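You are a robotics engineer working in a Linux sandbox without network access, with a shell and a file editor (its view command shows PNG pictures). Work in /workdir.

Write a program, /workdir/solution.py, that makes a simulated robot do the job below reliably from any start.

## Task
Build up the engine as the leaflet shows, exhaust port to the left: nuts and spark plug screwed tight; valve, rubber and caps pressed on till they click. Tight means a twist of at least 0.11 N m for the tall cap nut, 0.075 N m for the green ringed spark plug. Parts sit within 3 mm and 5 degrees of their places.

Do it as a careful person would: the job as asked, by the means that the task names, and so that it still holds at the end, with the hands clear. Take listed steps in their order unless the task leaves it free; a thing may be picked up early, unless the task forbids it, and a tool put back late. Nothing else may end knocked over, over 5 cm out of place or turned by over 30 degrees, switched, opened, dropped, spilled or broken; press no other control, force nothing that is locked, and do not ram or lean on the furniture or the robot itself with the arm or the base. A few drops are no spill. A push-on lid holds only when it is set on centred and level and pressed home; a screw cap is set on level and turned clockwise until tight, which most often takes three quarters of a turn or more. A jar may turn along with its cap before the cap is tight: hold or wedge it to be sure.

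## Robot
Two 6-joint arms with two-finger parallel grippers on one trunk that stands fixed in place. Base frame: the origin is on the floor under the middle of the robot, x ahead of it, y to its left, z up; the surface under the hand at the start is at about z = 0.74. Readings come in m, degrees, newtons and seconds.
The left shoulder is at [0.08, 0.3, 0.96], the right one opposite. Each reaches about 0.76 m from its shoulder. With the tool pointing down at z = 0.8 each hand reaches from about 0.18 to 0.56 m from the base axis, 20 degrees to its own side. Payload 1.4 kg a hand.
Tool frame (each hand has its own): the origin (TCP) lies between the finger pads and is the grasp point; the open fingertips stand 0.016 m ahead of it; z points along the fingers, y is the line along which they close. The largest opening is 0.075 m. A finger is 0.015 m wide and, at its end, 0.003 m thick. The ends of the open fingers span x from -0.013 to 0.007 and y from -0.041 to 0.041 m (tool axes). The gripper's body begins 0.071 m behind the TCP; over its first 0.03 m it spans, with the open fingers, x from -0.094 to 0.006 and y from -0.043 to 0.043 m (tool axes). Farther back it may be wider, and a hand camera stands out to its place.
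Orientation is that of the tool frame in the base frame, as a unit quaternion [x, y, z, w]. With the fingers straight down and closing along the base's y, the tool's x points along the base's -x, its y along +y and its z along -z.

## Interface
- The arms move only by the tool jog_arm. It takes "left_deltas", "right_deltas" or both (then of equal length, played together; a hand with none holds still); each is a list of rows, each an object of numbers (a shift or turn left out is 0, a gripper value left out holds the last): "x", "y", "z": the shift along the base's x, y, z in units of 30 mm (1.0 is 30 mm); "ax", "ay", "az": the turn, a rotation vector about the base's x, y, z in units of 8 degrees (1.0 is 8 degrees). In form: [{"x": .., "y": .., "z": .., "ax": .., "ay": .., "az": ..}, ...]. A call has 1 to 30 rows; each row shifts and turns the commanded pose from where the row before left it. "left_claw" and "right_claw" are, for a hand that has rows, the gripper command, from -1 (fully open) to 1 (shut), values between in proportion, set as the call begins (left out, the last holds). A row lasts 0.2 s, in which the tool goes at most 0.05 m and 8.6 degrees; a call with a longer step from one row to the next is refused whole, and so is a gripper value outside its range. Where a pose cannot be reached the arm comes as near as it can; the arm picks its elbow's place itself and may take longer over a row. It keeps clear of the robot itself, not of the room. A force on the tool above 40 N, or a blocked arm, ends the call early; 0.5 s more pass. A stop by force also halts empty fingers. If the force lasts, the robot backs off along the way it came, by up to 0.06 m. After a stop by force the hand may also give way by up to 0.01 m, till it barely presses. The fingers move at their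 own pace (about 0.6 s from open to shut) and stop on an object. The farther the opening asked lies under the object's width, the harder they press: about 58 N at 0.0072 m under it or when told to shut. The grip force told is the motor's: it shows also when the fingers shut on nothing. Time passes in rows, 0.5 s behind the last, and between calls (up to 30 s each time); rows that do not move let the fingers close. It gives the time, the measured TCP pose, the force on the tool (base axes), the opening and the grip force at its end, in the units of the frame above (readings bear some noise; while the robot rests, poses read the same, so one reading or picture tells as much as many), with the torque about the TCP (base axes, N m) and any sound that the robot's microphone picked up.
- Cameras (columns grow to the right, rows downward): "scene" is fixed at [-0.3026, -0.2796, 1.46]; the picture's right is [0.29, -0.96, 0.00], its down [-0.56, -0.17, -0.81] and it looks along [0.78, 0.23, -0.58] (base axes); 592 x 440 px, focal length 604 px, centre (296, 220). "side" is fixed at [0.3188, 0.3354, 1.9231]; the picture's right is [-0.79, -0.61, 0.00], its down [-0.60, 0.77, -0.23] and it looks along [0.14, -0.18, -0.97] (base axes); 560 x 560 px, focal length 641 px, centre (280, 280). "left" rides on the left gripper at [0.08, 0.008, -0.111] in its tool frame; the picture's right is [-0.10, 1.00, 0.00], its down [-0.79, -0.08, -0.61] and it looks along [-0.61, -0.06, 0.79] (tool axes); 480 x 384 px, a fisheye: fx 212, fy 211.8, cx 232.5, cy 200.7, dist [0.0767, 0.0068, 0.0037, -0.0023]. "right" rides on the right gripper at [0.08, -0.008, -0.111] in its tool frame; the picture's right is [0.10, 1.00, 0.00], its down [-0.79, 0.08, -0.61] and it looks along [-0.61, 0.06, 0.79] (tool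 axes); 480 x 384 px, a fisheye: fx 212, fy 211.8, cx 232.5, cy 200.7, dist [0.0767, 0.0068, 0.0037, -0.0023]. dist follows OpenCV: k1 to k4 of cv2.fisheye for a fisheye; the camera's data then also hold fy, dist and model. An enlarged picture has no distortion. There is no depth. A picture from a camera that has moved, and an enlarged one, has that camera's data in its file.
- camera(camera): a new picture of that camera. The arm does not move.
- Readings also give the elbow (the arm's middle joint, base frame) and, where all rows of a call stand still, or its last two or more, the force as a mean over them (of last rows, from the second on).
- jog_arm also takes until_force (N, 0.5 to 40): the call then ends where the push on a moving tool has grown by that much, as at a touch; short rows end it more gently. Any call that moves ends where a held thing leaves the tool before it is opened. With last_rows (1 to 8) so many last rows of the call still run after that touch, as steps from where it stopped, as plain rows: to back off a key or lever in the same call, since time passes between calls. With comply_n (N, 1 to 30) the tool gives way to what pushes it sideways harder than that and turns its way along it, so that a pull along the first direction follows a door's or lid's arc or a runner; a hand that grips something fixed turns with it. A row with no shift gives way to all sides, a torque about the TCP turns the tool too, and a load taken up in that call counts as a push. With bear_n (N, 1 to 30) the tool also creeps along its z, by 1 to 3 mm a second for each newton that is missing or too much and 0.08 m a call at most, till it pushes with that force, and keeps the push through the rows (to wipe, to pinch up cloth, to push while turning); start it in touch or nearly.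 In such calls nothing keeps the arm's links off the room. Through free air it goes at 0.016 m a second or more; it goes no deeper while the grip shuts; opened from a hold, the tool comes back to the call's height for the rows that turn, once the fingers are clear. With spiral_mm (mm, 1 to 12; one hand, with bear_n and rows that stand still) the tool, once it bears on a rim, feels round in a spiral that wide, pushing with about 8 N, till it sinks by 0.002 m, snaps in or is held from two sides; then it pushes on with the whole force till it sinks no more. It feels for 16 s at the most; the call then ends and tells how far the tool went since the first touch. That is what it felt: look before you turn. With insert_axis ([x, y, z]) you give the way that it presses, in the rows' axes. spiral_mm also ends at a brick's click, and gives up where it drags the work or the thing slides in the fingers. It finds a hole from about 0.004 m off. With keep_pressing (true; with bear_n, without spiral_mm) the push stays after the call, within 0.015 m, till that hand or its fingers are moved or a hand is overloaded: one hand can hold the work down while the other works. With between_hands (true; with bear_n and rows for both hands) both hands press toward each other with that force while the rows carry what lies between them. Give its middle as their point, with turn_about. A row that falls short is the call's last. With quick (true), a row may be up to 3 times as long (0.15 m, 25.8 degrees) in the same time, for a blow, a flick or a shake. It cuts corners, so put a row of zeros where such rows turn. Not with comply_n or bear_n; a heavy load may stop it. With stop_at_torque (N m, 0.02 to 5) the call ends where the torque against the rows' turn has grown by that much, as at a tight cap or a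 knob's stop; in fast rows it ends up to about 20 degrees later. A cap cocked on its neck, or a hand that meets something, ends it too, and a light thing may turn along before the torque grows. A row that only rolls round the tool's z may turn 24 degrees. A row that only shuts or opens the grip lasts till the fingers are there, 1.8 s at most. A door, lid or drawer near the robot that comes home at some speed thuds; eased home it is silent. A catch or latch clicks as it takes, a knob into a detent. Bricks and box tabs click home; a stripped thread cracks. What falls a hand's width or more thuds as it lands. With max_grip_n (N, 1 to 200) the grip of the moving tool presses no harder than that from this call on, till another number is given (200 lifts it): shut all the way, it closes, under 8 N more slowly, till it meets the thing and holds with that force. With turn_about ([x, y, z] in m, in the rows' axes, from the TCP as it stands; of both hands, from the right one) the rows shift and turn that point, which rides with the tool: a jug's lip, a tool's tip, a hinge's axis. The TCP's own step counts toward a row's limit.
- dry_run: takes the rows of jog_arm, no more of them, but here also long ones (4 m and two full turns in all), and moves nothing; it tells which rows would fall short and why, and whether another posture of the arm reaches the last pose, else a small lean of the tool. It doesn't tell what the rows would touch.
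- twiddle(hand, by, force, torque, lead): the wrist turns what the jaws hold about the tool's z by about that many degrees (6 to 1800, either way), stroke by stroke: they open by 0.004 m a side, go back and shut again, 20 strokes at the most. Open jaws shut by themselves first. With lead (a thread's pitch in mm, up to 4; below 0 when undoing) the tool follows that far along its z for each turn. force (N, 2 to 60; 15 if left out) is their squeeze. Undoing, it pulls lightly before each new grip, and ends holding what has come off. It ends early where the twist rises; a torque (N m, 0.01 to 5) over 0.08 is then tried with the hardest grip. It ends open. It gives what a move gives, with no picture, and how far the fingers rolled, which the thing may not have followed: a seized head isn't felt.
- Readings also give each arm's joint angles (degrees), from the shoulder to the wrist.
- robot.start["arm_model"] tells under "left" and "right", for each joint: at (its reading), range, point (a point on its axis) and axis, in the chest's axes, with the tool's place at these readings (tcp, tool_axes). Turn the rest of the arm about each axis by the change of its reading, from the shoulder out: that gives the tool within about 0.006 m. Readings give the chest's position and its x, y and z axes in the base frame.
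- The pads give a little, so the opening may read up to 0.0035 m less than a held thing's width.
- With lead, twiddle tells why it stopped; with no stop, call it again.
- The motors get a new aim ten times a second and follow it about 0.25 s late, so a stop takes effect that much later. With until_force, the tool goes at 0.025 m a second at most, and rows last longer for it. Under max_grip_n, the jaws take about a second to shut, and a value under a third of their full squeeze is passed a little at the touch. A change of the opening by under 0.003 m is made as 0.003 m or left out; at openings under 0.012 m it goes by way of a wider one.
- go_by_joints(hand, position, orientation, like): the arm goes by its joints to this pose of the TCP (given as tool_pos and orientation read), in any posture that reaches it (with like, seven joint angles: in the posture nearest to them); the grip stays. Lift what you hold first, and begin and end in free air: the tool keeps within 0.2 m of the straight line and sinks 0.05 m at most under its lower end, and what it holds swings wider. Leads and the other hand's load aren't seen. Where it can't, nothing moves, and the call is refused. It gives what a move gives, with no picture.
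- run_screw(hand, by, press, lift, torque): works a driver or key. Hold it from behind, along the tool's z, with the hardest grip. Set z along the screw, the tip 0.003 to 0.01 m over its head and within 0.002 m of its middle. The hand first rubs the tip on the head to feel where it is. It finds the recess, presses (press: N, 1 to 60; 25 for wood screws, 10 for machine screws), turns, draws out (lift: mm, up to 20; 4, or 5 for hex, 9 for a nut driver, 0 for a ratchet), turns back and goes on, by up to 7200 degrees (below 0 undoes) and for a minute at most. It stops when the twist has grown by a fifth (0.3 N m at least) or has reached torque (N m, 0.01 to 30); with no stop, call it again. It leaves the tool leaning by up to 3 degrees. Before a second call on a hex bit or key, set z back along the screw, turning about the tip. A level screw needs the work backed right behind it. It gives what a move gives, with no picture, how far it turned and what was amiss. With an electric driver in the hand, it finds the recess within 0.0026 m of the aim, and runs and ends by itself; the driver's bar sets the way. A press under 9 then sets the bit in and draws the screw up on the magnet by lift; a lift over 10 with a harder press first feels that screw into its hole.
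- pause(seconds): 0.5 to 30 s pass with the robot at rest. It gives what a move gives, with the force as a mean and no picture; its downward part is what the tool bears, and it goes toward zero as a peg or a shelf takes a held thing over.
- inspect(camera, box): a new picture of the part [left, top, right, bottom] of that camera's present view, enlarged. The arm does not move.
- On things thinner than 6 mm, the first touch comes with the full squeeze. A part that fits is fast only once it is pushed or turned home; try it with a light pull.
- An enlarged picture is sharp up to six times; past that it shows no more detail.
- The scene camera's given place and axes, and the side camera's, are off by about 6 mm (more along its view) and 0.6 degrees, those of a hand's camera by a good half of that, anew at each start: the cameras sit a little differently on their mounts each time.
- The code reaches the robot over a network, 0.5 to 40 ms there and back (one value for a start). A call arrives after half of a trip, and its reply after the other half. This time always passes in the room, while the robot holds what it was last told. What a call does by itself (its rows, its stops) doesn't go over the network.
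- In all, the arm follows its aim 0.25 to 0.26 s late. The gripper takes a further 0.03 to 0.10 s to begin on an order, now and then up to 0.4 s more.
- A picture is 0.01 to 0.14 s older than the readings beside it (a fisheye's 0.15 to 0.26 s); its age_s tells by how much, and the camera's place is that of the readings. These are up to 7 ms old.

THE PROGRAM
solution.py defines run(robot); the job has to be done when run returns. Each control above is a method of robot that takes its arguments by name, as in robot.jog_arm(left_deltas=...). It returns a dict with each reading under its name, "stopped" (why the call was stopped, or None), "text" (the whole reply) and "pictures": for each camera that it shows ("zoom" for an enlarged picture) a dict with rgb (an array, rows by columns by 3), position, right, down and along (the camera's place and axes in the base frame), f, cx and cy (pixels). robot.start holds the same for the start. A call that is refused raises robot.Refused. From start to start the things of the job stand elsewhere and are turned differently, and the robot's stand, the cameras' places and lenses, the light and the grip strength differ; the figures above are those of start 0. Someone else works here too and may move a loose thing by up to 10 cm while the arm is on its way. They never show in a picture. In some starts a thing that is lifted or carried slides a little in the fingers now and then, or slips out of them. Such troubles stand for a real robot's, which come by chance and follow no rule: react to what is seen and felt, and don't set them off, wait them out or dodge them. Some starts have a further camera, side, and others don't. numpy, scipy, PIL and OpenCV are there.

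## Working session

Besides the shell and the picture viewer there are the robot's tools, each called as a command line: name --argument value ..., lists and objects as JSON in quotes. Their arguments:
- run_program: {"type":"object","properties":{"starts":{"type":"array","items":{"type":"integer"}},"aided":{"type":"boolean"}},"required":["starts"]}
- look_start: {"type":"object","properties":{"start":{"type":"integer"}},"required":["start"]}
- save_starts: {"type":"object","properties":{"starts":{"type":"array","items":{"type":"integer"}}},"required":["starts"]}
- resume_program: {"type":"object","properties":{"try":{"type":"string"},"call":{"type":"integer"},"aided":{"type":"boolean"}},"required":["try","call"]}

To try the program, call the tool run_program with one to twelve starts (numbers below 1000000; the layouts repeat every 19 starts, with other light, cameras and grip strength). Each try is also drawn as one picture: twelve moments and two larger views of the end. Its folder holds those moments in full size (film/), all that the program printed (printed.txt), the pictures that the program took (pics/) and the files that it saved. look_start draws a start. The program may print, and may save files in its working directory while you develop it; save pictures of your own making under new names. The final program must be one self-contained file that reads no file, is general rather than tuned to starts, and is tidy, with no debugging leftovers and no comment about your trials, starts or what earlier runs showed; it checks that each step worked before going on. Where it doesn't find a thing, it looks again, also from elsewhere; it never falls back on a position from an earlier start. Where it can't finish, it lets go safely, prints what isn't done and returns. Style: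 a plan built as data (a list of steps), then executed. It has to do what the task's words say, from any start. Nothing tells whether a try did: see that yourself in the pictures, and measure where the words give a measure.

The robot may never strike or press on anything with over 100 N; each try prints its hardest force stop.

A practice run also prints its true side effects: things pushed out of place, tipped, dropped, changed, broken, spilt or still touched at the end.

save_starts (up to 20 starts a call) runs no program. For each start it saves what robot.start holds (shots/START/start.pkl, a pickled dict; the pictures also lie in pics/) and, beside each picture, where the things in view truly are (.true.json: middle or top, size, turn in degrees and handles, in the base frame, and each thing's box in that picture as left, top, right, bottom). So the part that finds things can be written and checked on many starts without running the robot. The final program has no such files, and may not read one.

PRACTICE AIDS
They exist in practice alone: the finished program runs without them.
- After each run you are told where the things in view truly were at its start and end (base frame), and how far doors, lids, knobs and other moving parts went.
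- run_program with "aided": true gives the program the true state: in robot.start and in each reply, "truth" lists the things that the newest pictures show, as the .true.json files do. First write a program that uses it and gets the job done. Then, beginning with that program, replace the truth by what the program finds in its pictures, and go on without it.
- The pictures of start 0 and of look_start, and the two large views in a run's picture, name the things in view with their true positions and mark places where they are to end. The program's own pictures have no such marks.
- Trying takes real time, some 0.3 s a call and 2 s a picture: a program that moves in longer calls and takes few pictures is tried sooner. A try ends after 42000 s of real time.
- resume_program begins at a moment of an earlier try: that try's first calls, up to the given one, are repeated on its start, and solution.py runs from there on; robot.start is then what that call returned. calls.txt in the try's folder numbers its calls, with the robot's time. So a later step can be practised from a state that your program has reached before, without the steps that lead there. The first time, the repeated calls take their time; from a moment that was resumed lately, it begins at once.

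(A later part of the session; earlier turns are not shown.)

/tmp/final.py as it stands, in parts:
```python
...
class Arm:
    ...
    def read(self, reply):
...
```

```bash
cd /workdir; for s in 106 100 125; do echo "== $s"; grep "rake\|look at head\|^AT\|drag\|plan head" runs/090_start$s/log.txt | cut -c1-170; done; grep -n "def head_shape" -A22 src/b_shapes.py; ls runs/090_start76/film | head -20
```

```text
== 106
109 look at head (array([-4.44,  1.49, -0.26, -0.06,  0.31,  0.07]), 1.05)
109 plan head inf []
AT [797. 221. 740.] 95
109 rake left [-72.44 -19.41   0.  ] 57.00
117 rake at [ 0.75  0.02 -0.15 -1.8   0.28  0.68]
118 rake down [ 0.63 -0.29 -1.73 -1.74  0.39  0.71]
119 raked [ 3.05  7.97 -2.5  -1.14 -0.25  1.52]
128 look at head (array([-10.42,  15.51,   2.32,  -0.04,  -0.44,  18.53]), 1.04)
128 plan head inf []
AT [737. 223. 740.] 113
128 rake left [ 0. 85.  0.] 51.00
140 rake at [ 5.9  -0.44  6.61  0.18 -2.39  0.1 ]
142 rake down [ 5.82 -0.49  5.28  0.16 -2.38  0.11]
143 raked [  0.63 -13.08   1.23  -1.05  -0.93  -1.25]
152 look at head (array([ 0.25,  6.75,  0.06, -0.34, -0.11, -1.78]), 1.04)
152 plan head 4.48 [('left', 'hold 12 lean 48', 'skew 21', 47, ([-0.0, -0.0, 0.16], 1.0))]
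AT [739. 290. 740.] 112
152 rake left [-42.5   73.61   0.  ] 51.00
164 rake at [ 5.86  0.46  6.39  0.7  -1.91 -0.22]
166 rake down [ 5.76  0.23  4.89  0.62 -1.92 -0.29]
167 raked [  4.35 -14.27   1.63  -0.71  -1.73  -2.16]
176 look at head (array([-7.27,  2.83,  0.06, -0.29, -0.27, -1.82]), 1.05)
176 plan head 0.26 [('left', 'hold 12 lean 48', 'skew 0', 47, ([0.0, 0.0, 0.16], 1.0))]
AT [703. 344. 740.] 110
== 100
105 look at head (array([1.93, 0.67, 0.37, 0.35, 0.01, 0.36]), 1.01)
105 plan head inf []
AT [760. 127. 740.] 81
105 rake left [-72.44 -19.41   0.  ] 54.00
114 rake at [-0.1   0.09  0.39  0.69 -0.17 -0.41]
115 rake down [-2.14  0.66 -5.49  0.78  0.37 -0.4 ]
116 raked [-0.82  5.72 -5.    0.58  0.28  0.58]
125 look at head (array([-7.62, 13.84, -0.04,  0.09, -0.08, 26.73]), 1.04)
125 plan head 4.71 [('left', 'hold 12 lean 48', 'skew 21', 47, ([0.0, 0.0, 0.16], 1.0))]
AT [702. 127. 740.] 108
125 rake left [ 0. 25.  0.] 45.00
137 rake at [ 1.1   1.59 -1.44  0.08 -0.59 -0.78]
139 rake down [ 0.81  1.69 -2.15  0.16 -0.54 -0.74]
140 raked [ -2.84 -12.73  -1.66  -0.74  -0.49  -2.75]
149 look at head (array([-3.75, -8.54,  0.51, -0.1 , -0.03, -2.9 ]), 1.05)
149 plan head 4.13 [('left', 'hold 12 lean 48', 'skew 21', 47, ([0.0, 0.0, 0.16], 1.0))]
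149 drag plan [('left', 'hold 92 lean 45', 'skew 0', 17, False)]
AT [697. 135. 740.] 105
164 drag [-0.5  -0.87  0.  ] [-25.02 -43.3    0.     0.     0.   -30.  ] 12
165 dragged 2.80 [-2.25  0.42  0.08  0.36  0.49  0.5 ]
== 125
99 look at head (array([-2.96, -0.  ,  0.02, -0.1 ,  0.18,  0.05]), 1.0)
99 plan head inf []
AT [795. 222. 740.] 95
99 rake left [-72.44 -19.41   0.  ] 57.00
107 rake at [ 0.42  0.14 -0.18  0.54  0.1   0.57]
108 rake down [-1.3  -0.54 -6.14  0.54  0.61  0.5 ]
109 raked [ 1.94  9.01 -4.03  1.51 -0.45  1.52]
118 look at head (array([-15.62,   8.18,   4.15,  -0.06,  -0.36,   7.11]), 1.04)
118 plan head 4.27 [('left', 'hold 12 lean 48', 'skew 21', 47, ([0.0, 0.0, 0.16], 1.0))]
AT [731. 216. 740.] 102
118 rake left [  0. 115.   0.] 63.00
126 rake at [ 0.01  0.56  0.68  0.44 -0.06 -0.1 ]
127 rake down [-1.22  0.83 -4.04  0.43  0.31 -0.07]
128 raked [-7.3  -6.92 -5.4  -1.09  2.23 -0.63]
137 look at head (array([-7.51, 26.79,  0.64, -0.14, -0.15,  2.38]), 1.01)
137 plan head 1.00 [('left', 'hold 12 lean 48', 'skew 0', 47, ([-0.0, -0.0, 0.16], 1.0))]
AT [727. 322. 740.] 105
121:def head_shape():
122-    s = Shape(2.0)
123-    s.slab(94, 94, 12, 0, 12, "grey")
124-    s.ring(7.6, 12)
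125-    for x, y in STUDS:
126-        s.ring(4.4, 12, at(x, y))
127-    sideways = pose(matrix=np.c_[Y, Z, X])
128-    for side in (1, -1):
129-        for x, end, top in ((15.1, 46, 14.7), (43, 40, 12.9)):
130-            outline = np.array([(-end, 12), (end, 12), (end, 18.7), (top, 32), (-top, 32), (-end, 18.7)])
131-            s.prism(outline, side * x - 1.5, side * x + 1.5, "grey", sideways)
132-        s.prism(np.array([(17, 12), (46, 12), (46, 18.7), (17, 30.6)]) * [side, 1], -1.5, 1.5, "grey", sideways)
133-    return s.finish()
134-
135-
136-def washer_shape():
137-    s = Shape(0.8)
138-    s.lathe([(8, 0), (8, 2.5)], "yellow")
139-    s.ring(3.9, 0)
140-    s.ring(3.9, 2.5)
141-    return s.finish()
142-
143-
00_0s.png
01_18s.png
02_31s.png
03_49s.png
04_71s.png
05_87s.png
06_105s.png
07_146s.png
08_214s.png
09_269s.png
10_312s.png
11_355s.png
```

```bash
cd /workdir; sed -n 1,200p src/j_job.py
```

```text
# ---------------------------------------------------------------- carrying the plan out

class Job(Fitter):
    """Does the steps of a plan, checks each, and tries again where one goes wrong."""

    def __init__(self, robot):
        super().__init__(robot)
        self.done, self.parts, self.attempts, self.tried = 0, {}, 0, []
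        self.part, self.worker, self.placed, self.clicks, self.raked = None, None, False, 0, []

    def seat(self, step, spin=np.eye(4), height=0.0):
        """The pose of a step's part, so many mm over its seat."""
        bearer = self.engine if step.bearer is None else self.things(step.bearer)[0]
        return pose(apply(bearer.world(), np.array(step.seat) * MM) + height * MM * Z, self.engine.T[:3, :3]) @ spin

    def goal(self, step, part, arm):
        """The station at which an arm fits a part."""
        point = self.seat(step)[:3, 3]

        def extra(arm, poses):
            cost = steepness(poses) * (step.finish == "press")
            cost += sum(2 * likeness(poses, T) for T in self.tried)
            if step.kind in (DOWEL, NUT):
                cost += 1.5 * (unit(point - (poses @ arm.mount)[:, :3, 3])[:, 2] < -0.94)
            if step.kind is BARREL:
                cost[poses[:, 2, 2] > -math.cos(43 * DEG)] = np.inf
            if step.finish == "screw":
                lean = np.arccos(-poses[:, 2, 2])
                cost += np.minimum(((lean - 36 * DEG) / (25 * DEG)) ** 2 + (poses[:, 2, 0] > 0), 1.5)
                for turn_by in (0.7, 1.5):
                    cost += 0.4 * (arm.linkage.readings(about(point, rot(-Z * turn_by)) @ poses)[1] < 3 * DEG)
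            return cost

        return Station(arm, part, self.seat(step, height=step.low), self.headroom(step), False, extra)

    def headroom(self, step):
        return (step.gates[0] - step.low) * MM + 0.02

    def moves(self, step, part):
        return plan_moves(self.arms, part, [self.goal(step, part, arm).screen() for arm in self.arms])

    # ---- getting a part into the hand

    def renew(self, part):
        """Have a close look at a loose part, and look for it if it has gone."""
        return self.look_at(part) or self.search(part.kind, part.centre())

    def choose(self, step):
        """The part to take next, which may be one that is in the way, and the move for it."""
        if not self.loose(step.kind):
            self.search(step.kind, None if self.part is None else self.part.centre())
        parts, options = self.loose(step.kind), []
        for part in sorted(parts, key=lambda one: (one is not self.part, norm(one.centre() - self.engine.centre()))):
            options.append((self.moves(step, part)[1] if len(parts) > 1 else 0, part))
            if options[-1][0] < 2 * REGRASP_COST + 2:
                break
        part = min(options, key=lambda option: option[0])[1]
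        self.part = self.renew(part)
        self.part.shunned = part.shunned
        better_seen = part.sure and not self.part.sure and plan_aside(self.arms, self.part)
        if better_seen:
            return self.part, better_seen
        moves, cost = self.moves(step, self.part)
        trace('plan', self.part.name, cost, describe(self, moves))
        arm = self.nearest_arm(self.part.centre())
        if step.kind.drags.any() and (not moves or cost > 4 and remoteness(self.arms, self.part.T)):
            if len(self.raked) < 3 and plan_rake(self.arms, self.part, self.raked):
                return self.part, None
            moves = [move for move in [plan_drag(arm, self.part)] if move] or moves
            trace('drag plan', describe(self, moves))
        if moves:
            return self.part, moves[0]
        return self.clear_way(step, self.part)

    def clear_way(self, step, part):
        """A loose part that keeps the hands from this one, and a move to take it aside; else this one and None."""
        others = [body for body in self.room.bodies if isinstance(getattr(body, "kind", None), Kind)
                  and not body.fitted and body is not part and norm(body.centre() - part.centre()) < 0.2]
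        for other in sorted(others, key=lambda body: norm(body.centre() - part.centre()) - body.shape.radius):
            self.room.bodies.remove(other)
            helps = self.moves(step, part)[0]
            self.room.bodies.append(other)
            if helps and plan_aside(self.arms, other):
                other = self.renew(other)
                move = plan_aside(self.arms, other)
                if move:
                    return other, move
        return part, None

    def draw_out(self, part):
        """Rake a part that no hand can take to where one can."""
        plan = plan_rake(self.arms, part, self.raked)
        if plan is None:
            raise Trouble(f"no hand can get at the {part.name}")
        self.raked.append(plan)
        self.rake(part, *plan, 7.5 if part.kind is HEAD else min(1 + len(self.raked), 5))

    def make_room(self, plan):
        """Take those loose parts aside that will be out of reach once the tall parts of a plan are on."""
        tall = [Body("ghost", step.kind.shape, self.seat(step)) for step in plan if step.kind.weight]
        for part in self.loose(NUT) + self.loose(WASHER) + self.loose(PLUG) + self.loose(PLUG_CAP):
            bodies, now = self.room.bodies, awkwardness(self.arms, part, part.T)
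            self.room.bodies = [body for body in bodies if body not in self.things(BARREL, HEAD)] + tall
            later = awkwardness(self.arms, part, part.T)
            self.room.bodies = bodies
            trace('room', part.name, now, later)
            if later > now + 3:
                part = self.renew(part)
                move = plan_aside(self.arms, part)
                if move:
                    self.take(move, part)
                    self.put_down(move.arm, move.goal)

    def fetch(self, step):
        """Take a step's part, putting it down on the way where need be. Gives the arm and the part's spin."""
        for arm in self.arms:
            if arm.load is not None:
                arm.other.park()
                spin = self.goal(step, arm.load, arm).best() if self.examine_load(arm) else None
                if spin is not None:
                    return arm, spin
                self.put_down(arm)
        for _ in range(8):
            part, move = self.choose(step)
            if move is None:
                self.draw_out(part)
                continue
            try:
                seen = self.drag(move, part) if move.drag else self.take(move, part)
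            except Trouble:
                holds = part.kind.holds
                part.shunned = part.shunned + np.exp(-np.sum((holds - holds[move.hold]) ** 2, (1, 2)) / 0.15)
                raise
            if move.drag:
                continue
            spin = self.goal(step, part, move.arm).best() if move.final and seen else None
            if spin is not None:
                return move.arm, spin
            self.put_down(move.arm, None if move.final else move.goal)
        raise Trouble(f"no hold on the {step.kind.name} serves")

    # ---- putting it on

    def put_on(self, step, arm, spin):
        """Take the load to its seat and let it go there."""
        part, gate = arm.load, step.gates[0]
        for _ in range(3):
            hold = part.T
            high = self.seat(step, spin, gate + (45 if part.kind.weight else 22))
            arm.travel(arm.postures(high @ inv(hold))[0], rest=3)
            self.examine_load(arm)
            spin = spin @ inv(part.spun_to(hold)) @ part.T
            if norm(between(hold, part.spun_to(hold)) * SPAN) < 3 * MM:
                break
            spin = self.goal(step, part, arm).best()
            if spin is None:
                raise Trouble(f"the {part.name} has shifted in the fingers")
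        if part.kind is NUT:
            self.check_ends(arm)
        way = [self.seat(step, spin, height) @ inv(part.T) for height in np.linspace(step.low, gate + 40, 4)]
        self.tried.append(way[0])
        self.watched = self.watch(arm, self.seat(step, spin, gate), arm.postures(np.array(way))[0])
        trace('watched', self.watched)
        for gate in step.gates:
            self.insert(arm, lambda: self.seat(step, spin, gate), step, gate != step.gates[0])
        finish = {"drop": self.drop, "aim": self.aim, "bed": self.bed, "press": self.press, "screw": self.start}
        try:
            finish[step.finish](step, arm, spin)
        except Trouble as trouble:
            print(f"{part.name}: {trouble}")
        if step.finish == "press" and not self.clicked():
            if self.depth_in(arm, lambda: self.seat(step, spin, gate)) < step.enough * MM:
                raise Trouble(f"the {part.name} has not gone in")
        self.placed = True
        self.release(arm, max(self.headroom(step), HOVER))
        return arm

    def drop(self, step, arm, spin):
        if gap(self.seat(step), arm.load.world())[2] > (step.low + 3) * MM:
            self.bring_to(arm, self.seat(step, spin), step.low * MM)

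    def aim(self, step, arm, spin):
        self.bring_to(arm, self.seat(step, spin), (step.low + 2) * MM)
        self.align(arm, lambda: self.seat(step, spin, step.low - 4), 0.55 * MM, 6)

    def bed(self, step, arm, spin):
        part = arm.load
        self.bring_to(arm, self.seat(step, spin), -2 * MM)
        for force in (3, 5, 7, 9):
            self.follow_load(arm, part.world()[:3, 3])
            trace('bed', G6(self.seat(step, spin), part.world()))
            if self.standing(step, part) < 1.5 * MM:
                break
            arm.shake(part.centre(), 2 * MM, 4 * DEG, force + part.kind.weight / 2)

    def press(self, step, arm, spin):
        part = arm.load
        if gap(self.seat(step), part.world())[2] > 6 * MM:
```

```bash
cd /workdir; sed -n 95,194p src/gs_survey.py; sed -n 200,379p src/j_job.py
```

```text
                    break

    def hints(self):
        """Where things are likely to be, going by those that have been found."""
        hints = []
        for board in self.things(BOARD):
            hints += [(WASHER, board.T @ pose((x * MM, y * MM, 0.015))) for x, y in WASHER_RIBS]
            hints += [(NUT, board.T @ pose((x * MM, y * MM, 0.008))) for x, y in PEGS[:4]]
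        for gasket in self.loose(BASE_GASKET) + self.loose(HEAD_GASKET):
            under = pose((*gasket.T[:2, 3], TABLE), rot(Z * heading(gasket.T[:3, 0])))
            hints += [(RACK, T @ pose(0.06 * X)) for T in under @ QUARTER_TURNS]
        return hints

    def finder(self, views, sought):
        for arm in self.arms:
            if arm.bench is None and any(view.arm is arm for view in views):
                arm.bench = bench_tint([view for view in views if view.arm is arm], self.bench_cells())
        return Finder(self.room, views, sought)

    def survey(self, cells, far=(0.33, 0.45), sought=None):
        """Look over these points of the bench for all the things that are not yet known."""
        views = list(self.scan(cells, 2, far))
        self.room.bodies = [body for body in self.room.bodies if body.name != "unknown"]
        finder = self.finder(views, sought)
        for groups in (BIG_THINGS, SMALL_THINGS):
            for group in groups:
                wanted = [sort for sort in group for _ in range(sort.count - len(self.things(sort)))]
                if wanted:
                    finder.find(wanted, self.hints())
            if groups is BIG_THINGS:
                finder.align(self.things(*FIXTURES))

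    def port_votes(self, view, barrel):
        """How strongly a picture speaks for or against the exhaust port's being on each side of the barrel.

        Grey speaks for it only where that cannot be the colour of something behind."""
        bare, others = Body("barrel", BARE_BARREL, barrel.T), [body for body in self.room.bodies if body is not barrel]
        covers, votes = view.covers + others + [bare], []
        fit([(view, bare)], [bare.doubt(2 * MM, 0.5 * DEG)], covers, reach=4 * MM)
        for T in bare.T @ QUARTER_TURNS:
            points, normals = apply(T, PORT_WALL), unit((PORT_WALL - PORT_HEIGHT * Z) * [0, 1, 1]) @ T[:3, :3].T
            points = points[(np.sum(normals * unit(view.eye() - points), 1) > 0.5) & view.inside(view.project(points))]
            points = points[unhidden(view.eye(), points, covers)]
            colour = view.tints(points, []) - view.arm.bench
            ground = view.on_level(view.project(points), TABLE + 2 * MM)
            grey, bright = np.clip([-2 - 10 * colour[:, :2].sum(1), (colour[:, 2] + 0.4) / 0.3], -1, 1)
            plain = unhidden(view.eye(), ground, others) & on_bench(self.room, ground)
            votes.append(np.minimum(grey, np.where(unhidden(view.eye(), ground, [bare]), plain, bright)).sum() / 40)
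        return np.array(votes)

    def find_port(self, barrel, views):
        """Turn the barrel by quarters till its exhaust port is where pictures show it, and note if that is sure."""
        votes = np.zeros(4)
        for view in itertools.islice(itertools.chain(views, self.close_views(barrel, 6)), 1, None, 2):
            votes += self.port_votes(view, barrel)
            barrel.sure = np.diff(np.sort(votes))[-1] > 1
            trace('port', votes)
            if barrel.sure:
                break
        barrel.T = barrel.T @ QUARTER_TURNS[votes.argmax()]

    def look_at(self, part):
        """Find a loose part anew from close by, however it lies. Gives None if it is not there.

        A faint find holds only if pictures from further sides bear it out."""
        further, last = self.close_views(part, 7), None
        views = list(itertools.islice(further, 4))
        if not views and not part.astray:
            return part
        self.room.bodies.remove(part)
        while views:
            finder, hint = self.finder(views, part.kind), (last or part).rested(self.room)
            finder.align([body for body in self.things(*FIXTURES) if norm(body.centre() - part.centre()) < 0.25])
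            found = next(iter(finder.find([part.kind], [(part.kind, hint)], [part.centre()], 0.52)), None)
            for view in views[1::2]: show(view, [found] if found else [], 'look at')
            trace('look at', part.name, found and (gap(part.T, found.T) * np.repeat([1000, 1 / DEG], 3), round(float(found.merit), 2)))
            if found is None:
                break
            again = (last and norm(found.centre() - last.centre()) < 4 * MM
                     and angle(found.T[:3, 2], last.T[:3, 2]) < 10 * DEG)
            if found.merit > (0.64 if again else 0.8):
                found.T = found.rested(self.room, 4 * DEG)
                if part.kind is BARREL:
                    self.find_port(found, views)
                return found
            views, last = list(itertools.islice(further, 4)), found
            self.room.bodies.remove(found)
        return None

    def search(self, kind, last):
        """Look for a part round the place where it was last known to be, and then all over the bench."""
        cells = self.bench_cells()
        nearby = [] if last is None else [(cells[np.linalg.norm((cells - last)[:, :2], axis=1) < 0.15], (0.26, 0.38))]
        for area, far in nearby + [(cells, (0.33, 0.45)), (cells, (0.26, 0.36))]:
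            self.survey(area, far, kind)
            for part in self.loose(kind):
                part = self.look_at(part)
                if part is not None:
                    return part
        raise Trouble(f"no {kind.name} is to be found")
        if gap(self.seat(step), part.world())[2] > 6 * MM:
            self.bring_to(arm, self.seat(step, spin), 2 * MM)
        arm.jaws(0, rows=3)
        for force in (12, 20, 28, 36):
            if self.clicked():
                break
            arm.press(part.world()[:3, 3], force)
            trace('press', force, self.room.clicks, G6(self.seat(step, spin), part.world()), said(arm.reply))

    def start(self, step, arm, _spin):
        """Set the load on its thread, and give it a first turn if there is room for that."""
        part, point = arm.load, self.seat(step)[:3, 3]
        arm.sink(part.world()[:3, 3], 3 * MM)
        arm.other.park()
        poses = np.array([about(point, rot(-Z * k * STRIDE)) @ arm.hand.T for k in range(1, 9)])
        path, room = arm.postures(poses)
        room = np.minimum(room, arm.postures(shifted(poses, HOVER * exit_way(poses)))[1])
        able = [left > 3 * DEG and arm.clearance(q[None], arm.opening + 0.008, [part]) > 2 * MM
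                for q, left in zip(path, room)]
        count = (able + [False]).index(False)
        trace('start', count * 7.5, G6(self.seat(step, _spin), part.world()))
        if count:
            arm.follow(path[:count], rest=1, push=arm.leaning(-2 * Z, point))

    # ---- seeing that it is home

    def clicked(self):
        """Whether something has clicked home in this step."""
        return self.room.clicks > self.clicks

    def standing(self, step, part):
        """How high the highest point of a part's base is over its seat."""
        base = level(polygon(0.7 * part.shape.high[0], 8), 0)
        return float(apply(part.world(), base)[:, 2].max() - self.seat(step)[2, 3])

    def secure(self, step, arm):
        """See that the part which has been let go is home, and help it there if it is not."""
        part = self.part
        spin = min(part.kind.spins, key=lambda spin: norm(gap(self.seat(step, spin), part.world())[3:]))
        for force in (25, 35, 45, 55, None):
            if not self.locate(arm, part, self.hangs(step, spin)):
                self.placed = False
                raise Trouble(f"the {part.name} is not at its seat")
            if step.finish == "screw":
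                if self.screw(part, self.seat(step), THREADS[part.kind]):
                    return
                raise Trouble(f"the {part.name} is not tight")
            height = self.standing(step, part)
            trace('standing', height * 1000, self.clicked())
            if height < 2.5 * MM and (self.clicked() or step.finish != "press" or force is None):
                return
            if step.kind.order == 4 and height > (step.gates[0] - 6) * MM:
                self.lift_off(step, part)
            if force is not None:
                arm = self.thumb(part, force) if step.finish == "press" else self.tamp(step, part, spin, force > 40)
        raise Trouble(f"the {part.name} does not go home")

    def hangs(self, step, spin):
        """The seat, and the poses in which a part may hang over it."""
        if step.finish == "screw":
            return [self.seat(step, spin @ turn(Z, a * DEG), height) for height in (6, 3, 0, 9) for a in (0, 20, 40)]
        poses = [self.seat(step, spin, height) for height in (0, 4, 8, 11)]
        if step.kind.order == 4:
            tilts = [rot(self.engine.T[:3, :3] @ unit(X - Y) * way * 7 * DEG) for way in (1, -1)]
            poses += [about(poses[1][:3, 3], tilt) @ self.seat(step, spin, 5.5) for tilt in tilts]
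            perch = self.seat(step, spin, step.gates[0])
            poses += [perch] + [perch @ T @ about(0.029 * X, rot(-Y * tilt * DEG)) @ pose(-tilt / 5 * MM * X) @ inv(T)
                                for T in QUARTER_TURNS for tilt in (12, 22)]
        return poses

    def lift_off(self, step, part):
        """Take back a part that has come to lie on the tips of the studs."""
        moves = self.moves(step, part)[0]
        if moves:
            self.take(moves[0], part)
            self.placed = False
        raise Trouble(f"the {part.name} has caught on the studs")

    def thumb(self, part, force):
        """Press on the top of a part with the fingertips."""
        top = part.shape.high[2] * Z
        arm = self.touch(part, top, PRESS_OPENINGS.get(part.kind, 0.0))
        arm.press(apply(part.world(), top), force)
        trace('thumb', force, said(arm.reply))
        arm.lift(HOVER * Z, rest=3)
        return arm

    def tamp(self, step, part, spin, stirring):
        """Push a hanging part down and towards its place, with the fingers astride the stud where it is highest."""
        seat, top = self.seat(step, spin), min(part.shape.high[2], 0.012 if part.kind is HEAD else 1)
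        spots = [apply(inv(seat), self.place(x, y)) * [1, 1, 0] + top * Z for x, y in STUDS]
        spots = [spot for spot in spots if norm(spot[:2]) < part.shape.radius]
        spot = max(spots, key=lambda spot: apply(part.world(), spot)[2])
        point, out = apply(part.world(), spot), unit((apply(seat, spot) - self.place(0, 0)) * [1, 1, 0])
        opening = 0.008 if part.kind is DOWEL else STRADDLE
        arm = self.touch(part, spot, opening, lambda poses: 2 * (poses[:, :3, 1] @ out) ** 2)
        way = (apply(seat, spot) - point) * [1, 1, 0]
        way += MM * unit(way)
        path = arm.postures(np.array([shifted(arm.hand.T, way * share) for share in np.linspace(0.2, 1, 5)]))[0]
        arm.follow(path, push=arm.leaning(-1.5 * Z, point))
        if stirring:
            arm.shake(point, 0.12 * opening, 0, 2)
        arm.play([arm.q])
        arm.lift(HOVER * Z, rest=3)
        arm.retreat()
        return arm

    # ---- the whole

    def persist(self, name, action, attempts):
        """Call an action till it goes through. Tells whether it did."""
        for _ in range(attempts):
            try:
                action()
                return True
            except (Trouble, self.robot.Refused, ValueError, IndexError, cv2.error) as trouble:
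                print(f"{name}: {trouble}")
                troubled(self, trouble)
        return False

    def look_round(self):
        """Find the things on the bench, with a second look from nearer if any is missing."""
        self.recover()
        self.survey(self.bench_cells())
        if any(len(self.things(sort)) < sort.count for group in BIG_THINGS + SMALL_THINGS for sort in group):
            self.survey(self.bench_cells(), (0.26, 0.36))
        checkpoint(self, 'surveyed')

    def prepare(self):
        """Get ready for the plan. Tells whether that worked."""
        stages = self.raise_hands, self.get_bearings, self.look_round
        return all(self.persist("getting ready", stage, 3) for stage in stages)

    def attempt(self, step):
        """Go on with a step from wherever the last attempt has left it. Every other time, the part is taken afresh."""
        self.attempts += 1
        self.recover(None if self.attempts % 2 else self.part)
        if step.kind is BARREL and self.attempts in (1, 3):
            self.make_room(PLAN)
        if not self.placed:
            self.worker = self.put_on(step, *self.fetch(step))
            checkpoint(self, 'placed ' + step.kind.name)
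        self.secure(step, self.worker)

    def do(self, step):
        """Do one step, and count its part to the engine from then on. Tells whether that worked."""
        self.part, self.worker, self.clicks = self.parts.pop(step, None), None, self.room.clicks
        self.placed, self.attempts, self.tried, self.raked, self.strokes = self.part is not None, 0, [], [], []
        if self.placed:
            self.part.hand_over(None)
            self.part.fitted = False
        if not self.persist(step.kind.name, functools.partial(self.attempt, step), ATTEMPTS):
            return False
        T, seat = self.part.world(), self.seat(step)
        middle = (seat if step.finish == "screw" else T)[:2, 3]
        self.part.place(pose((*middle, seat[2, 3]), swing(T[:3, 2], Z) @ T[:3, :3]))
        self.part.hand_over(self.engine)
        self.part.fitted, self.parts[step] = True, self.part
        return True

    def work(self, plan):
        """Do the steps of a plan in their order, up to the first that fails."""
        while self.done < len(plan) and self.do(plan[self.done]):
            self.done += 1
            checkpoint(self, f'done {self.done} {plan[self.done - 1].kind.name}')

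    def stand_clear(self):
        """Set down whatever the hands still hold, and take them out of the way."""
        self.recover()
        for arm in self.arms:
            arm.park()


def run(robot):
    job = Job(robot)
    if job.prepare():
        job.work(PLAN)
    job.persist("standing clear", job.stand_clear, 4)
    left = [step.kind.name for step in dict.fromkeys(PLAN) if step not in job.parts]
    print(f"Not done: {', '.join(left)}." if left else "The engine is built up.")
```

```bash
cd /workdir/dev; python3 final.py; cd /workdir; wc -l solution.py; awk 'length>120' solution.py | wc -l; grep -n "trace(\|show(\|checkpoint(\|troubled(\|truth\|open(\|pickle" solution.py | head; python3 -c "import ast;ast.parse(open('solution.py').read())"; python3 -m pyflakes solution.py 2>&1 | head; rm -rf bak/src_091; cp -r src bak/src_091; cp solution.py bak/solution_091.py
rm -rf runs/089_*/pics runs/090_*/pics; diff solution.py bak/solution_088.py | wc -l
```

```text
unused in start {'_spin'}
3818 lines; over 120: 0 over 130: 0 max 120
3817 solution.py
0
1734:                doubts.append(math.log(np.trace(influence @ arm.linkage.spread @ influence.T))
python3.13: No module named pyflakes
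90
```

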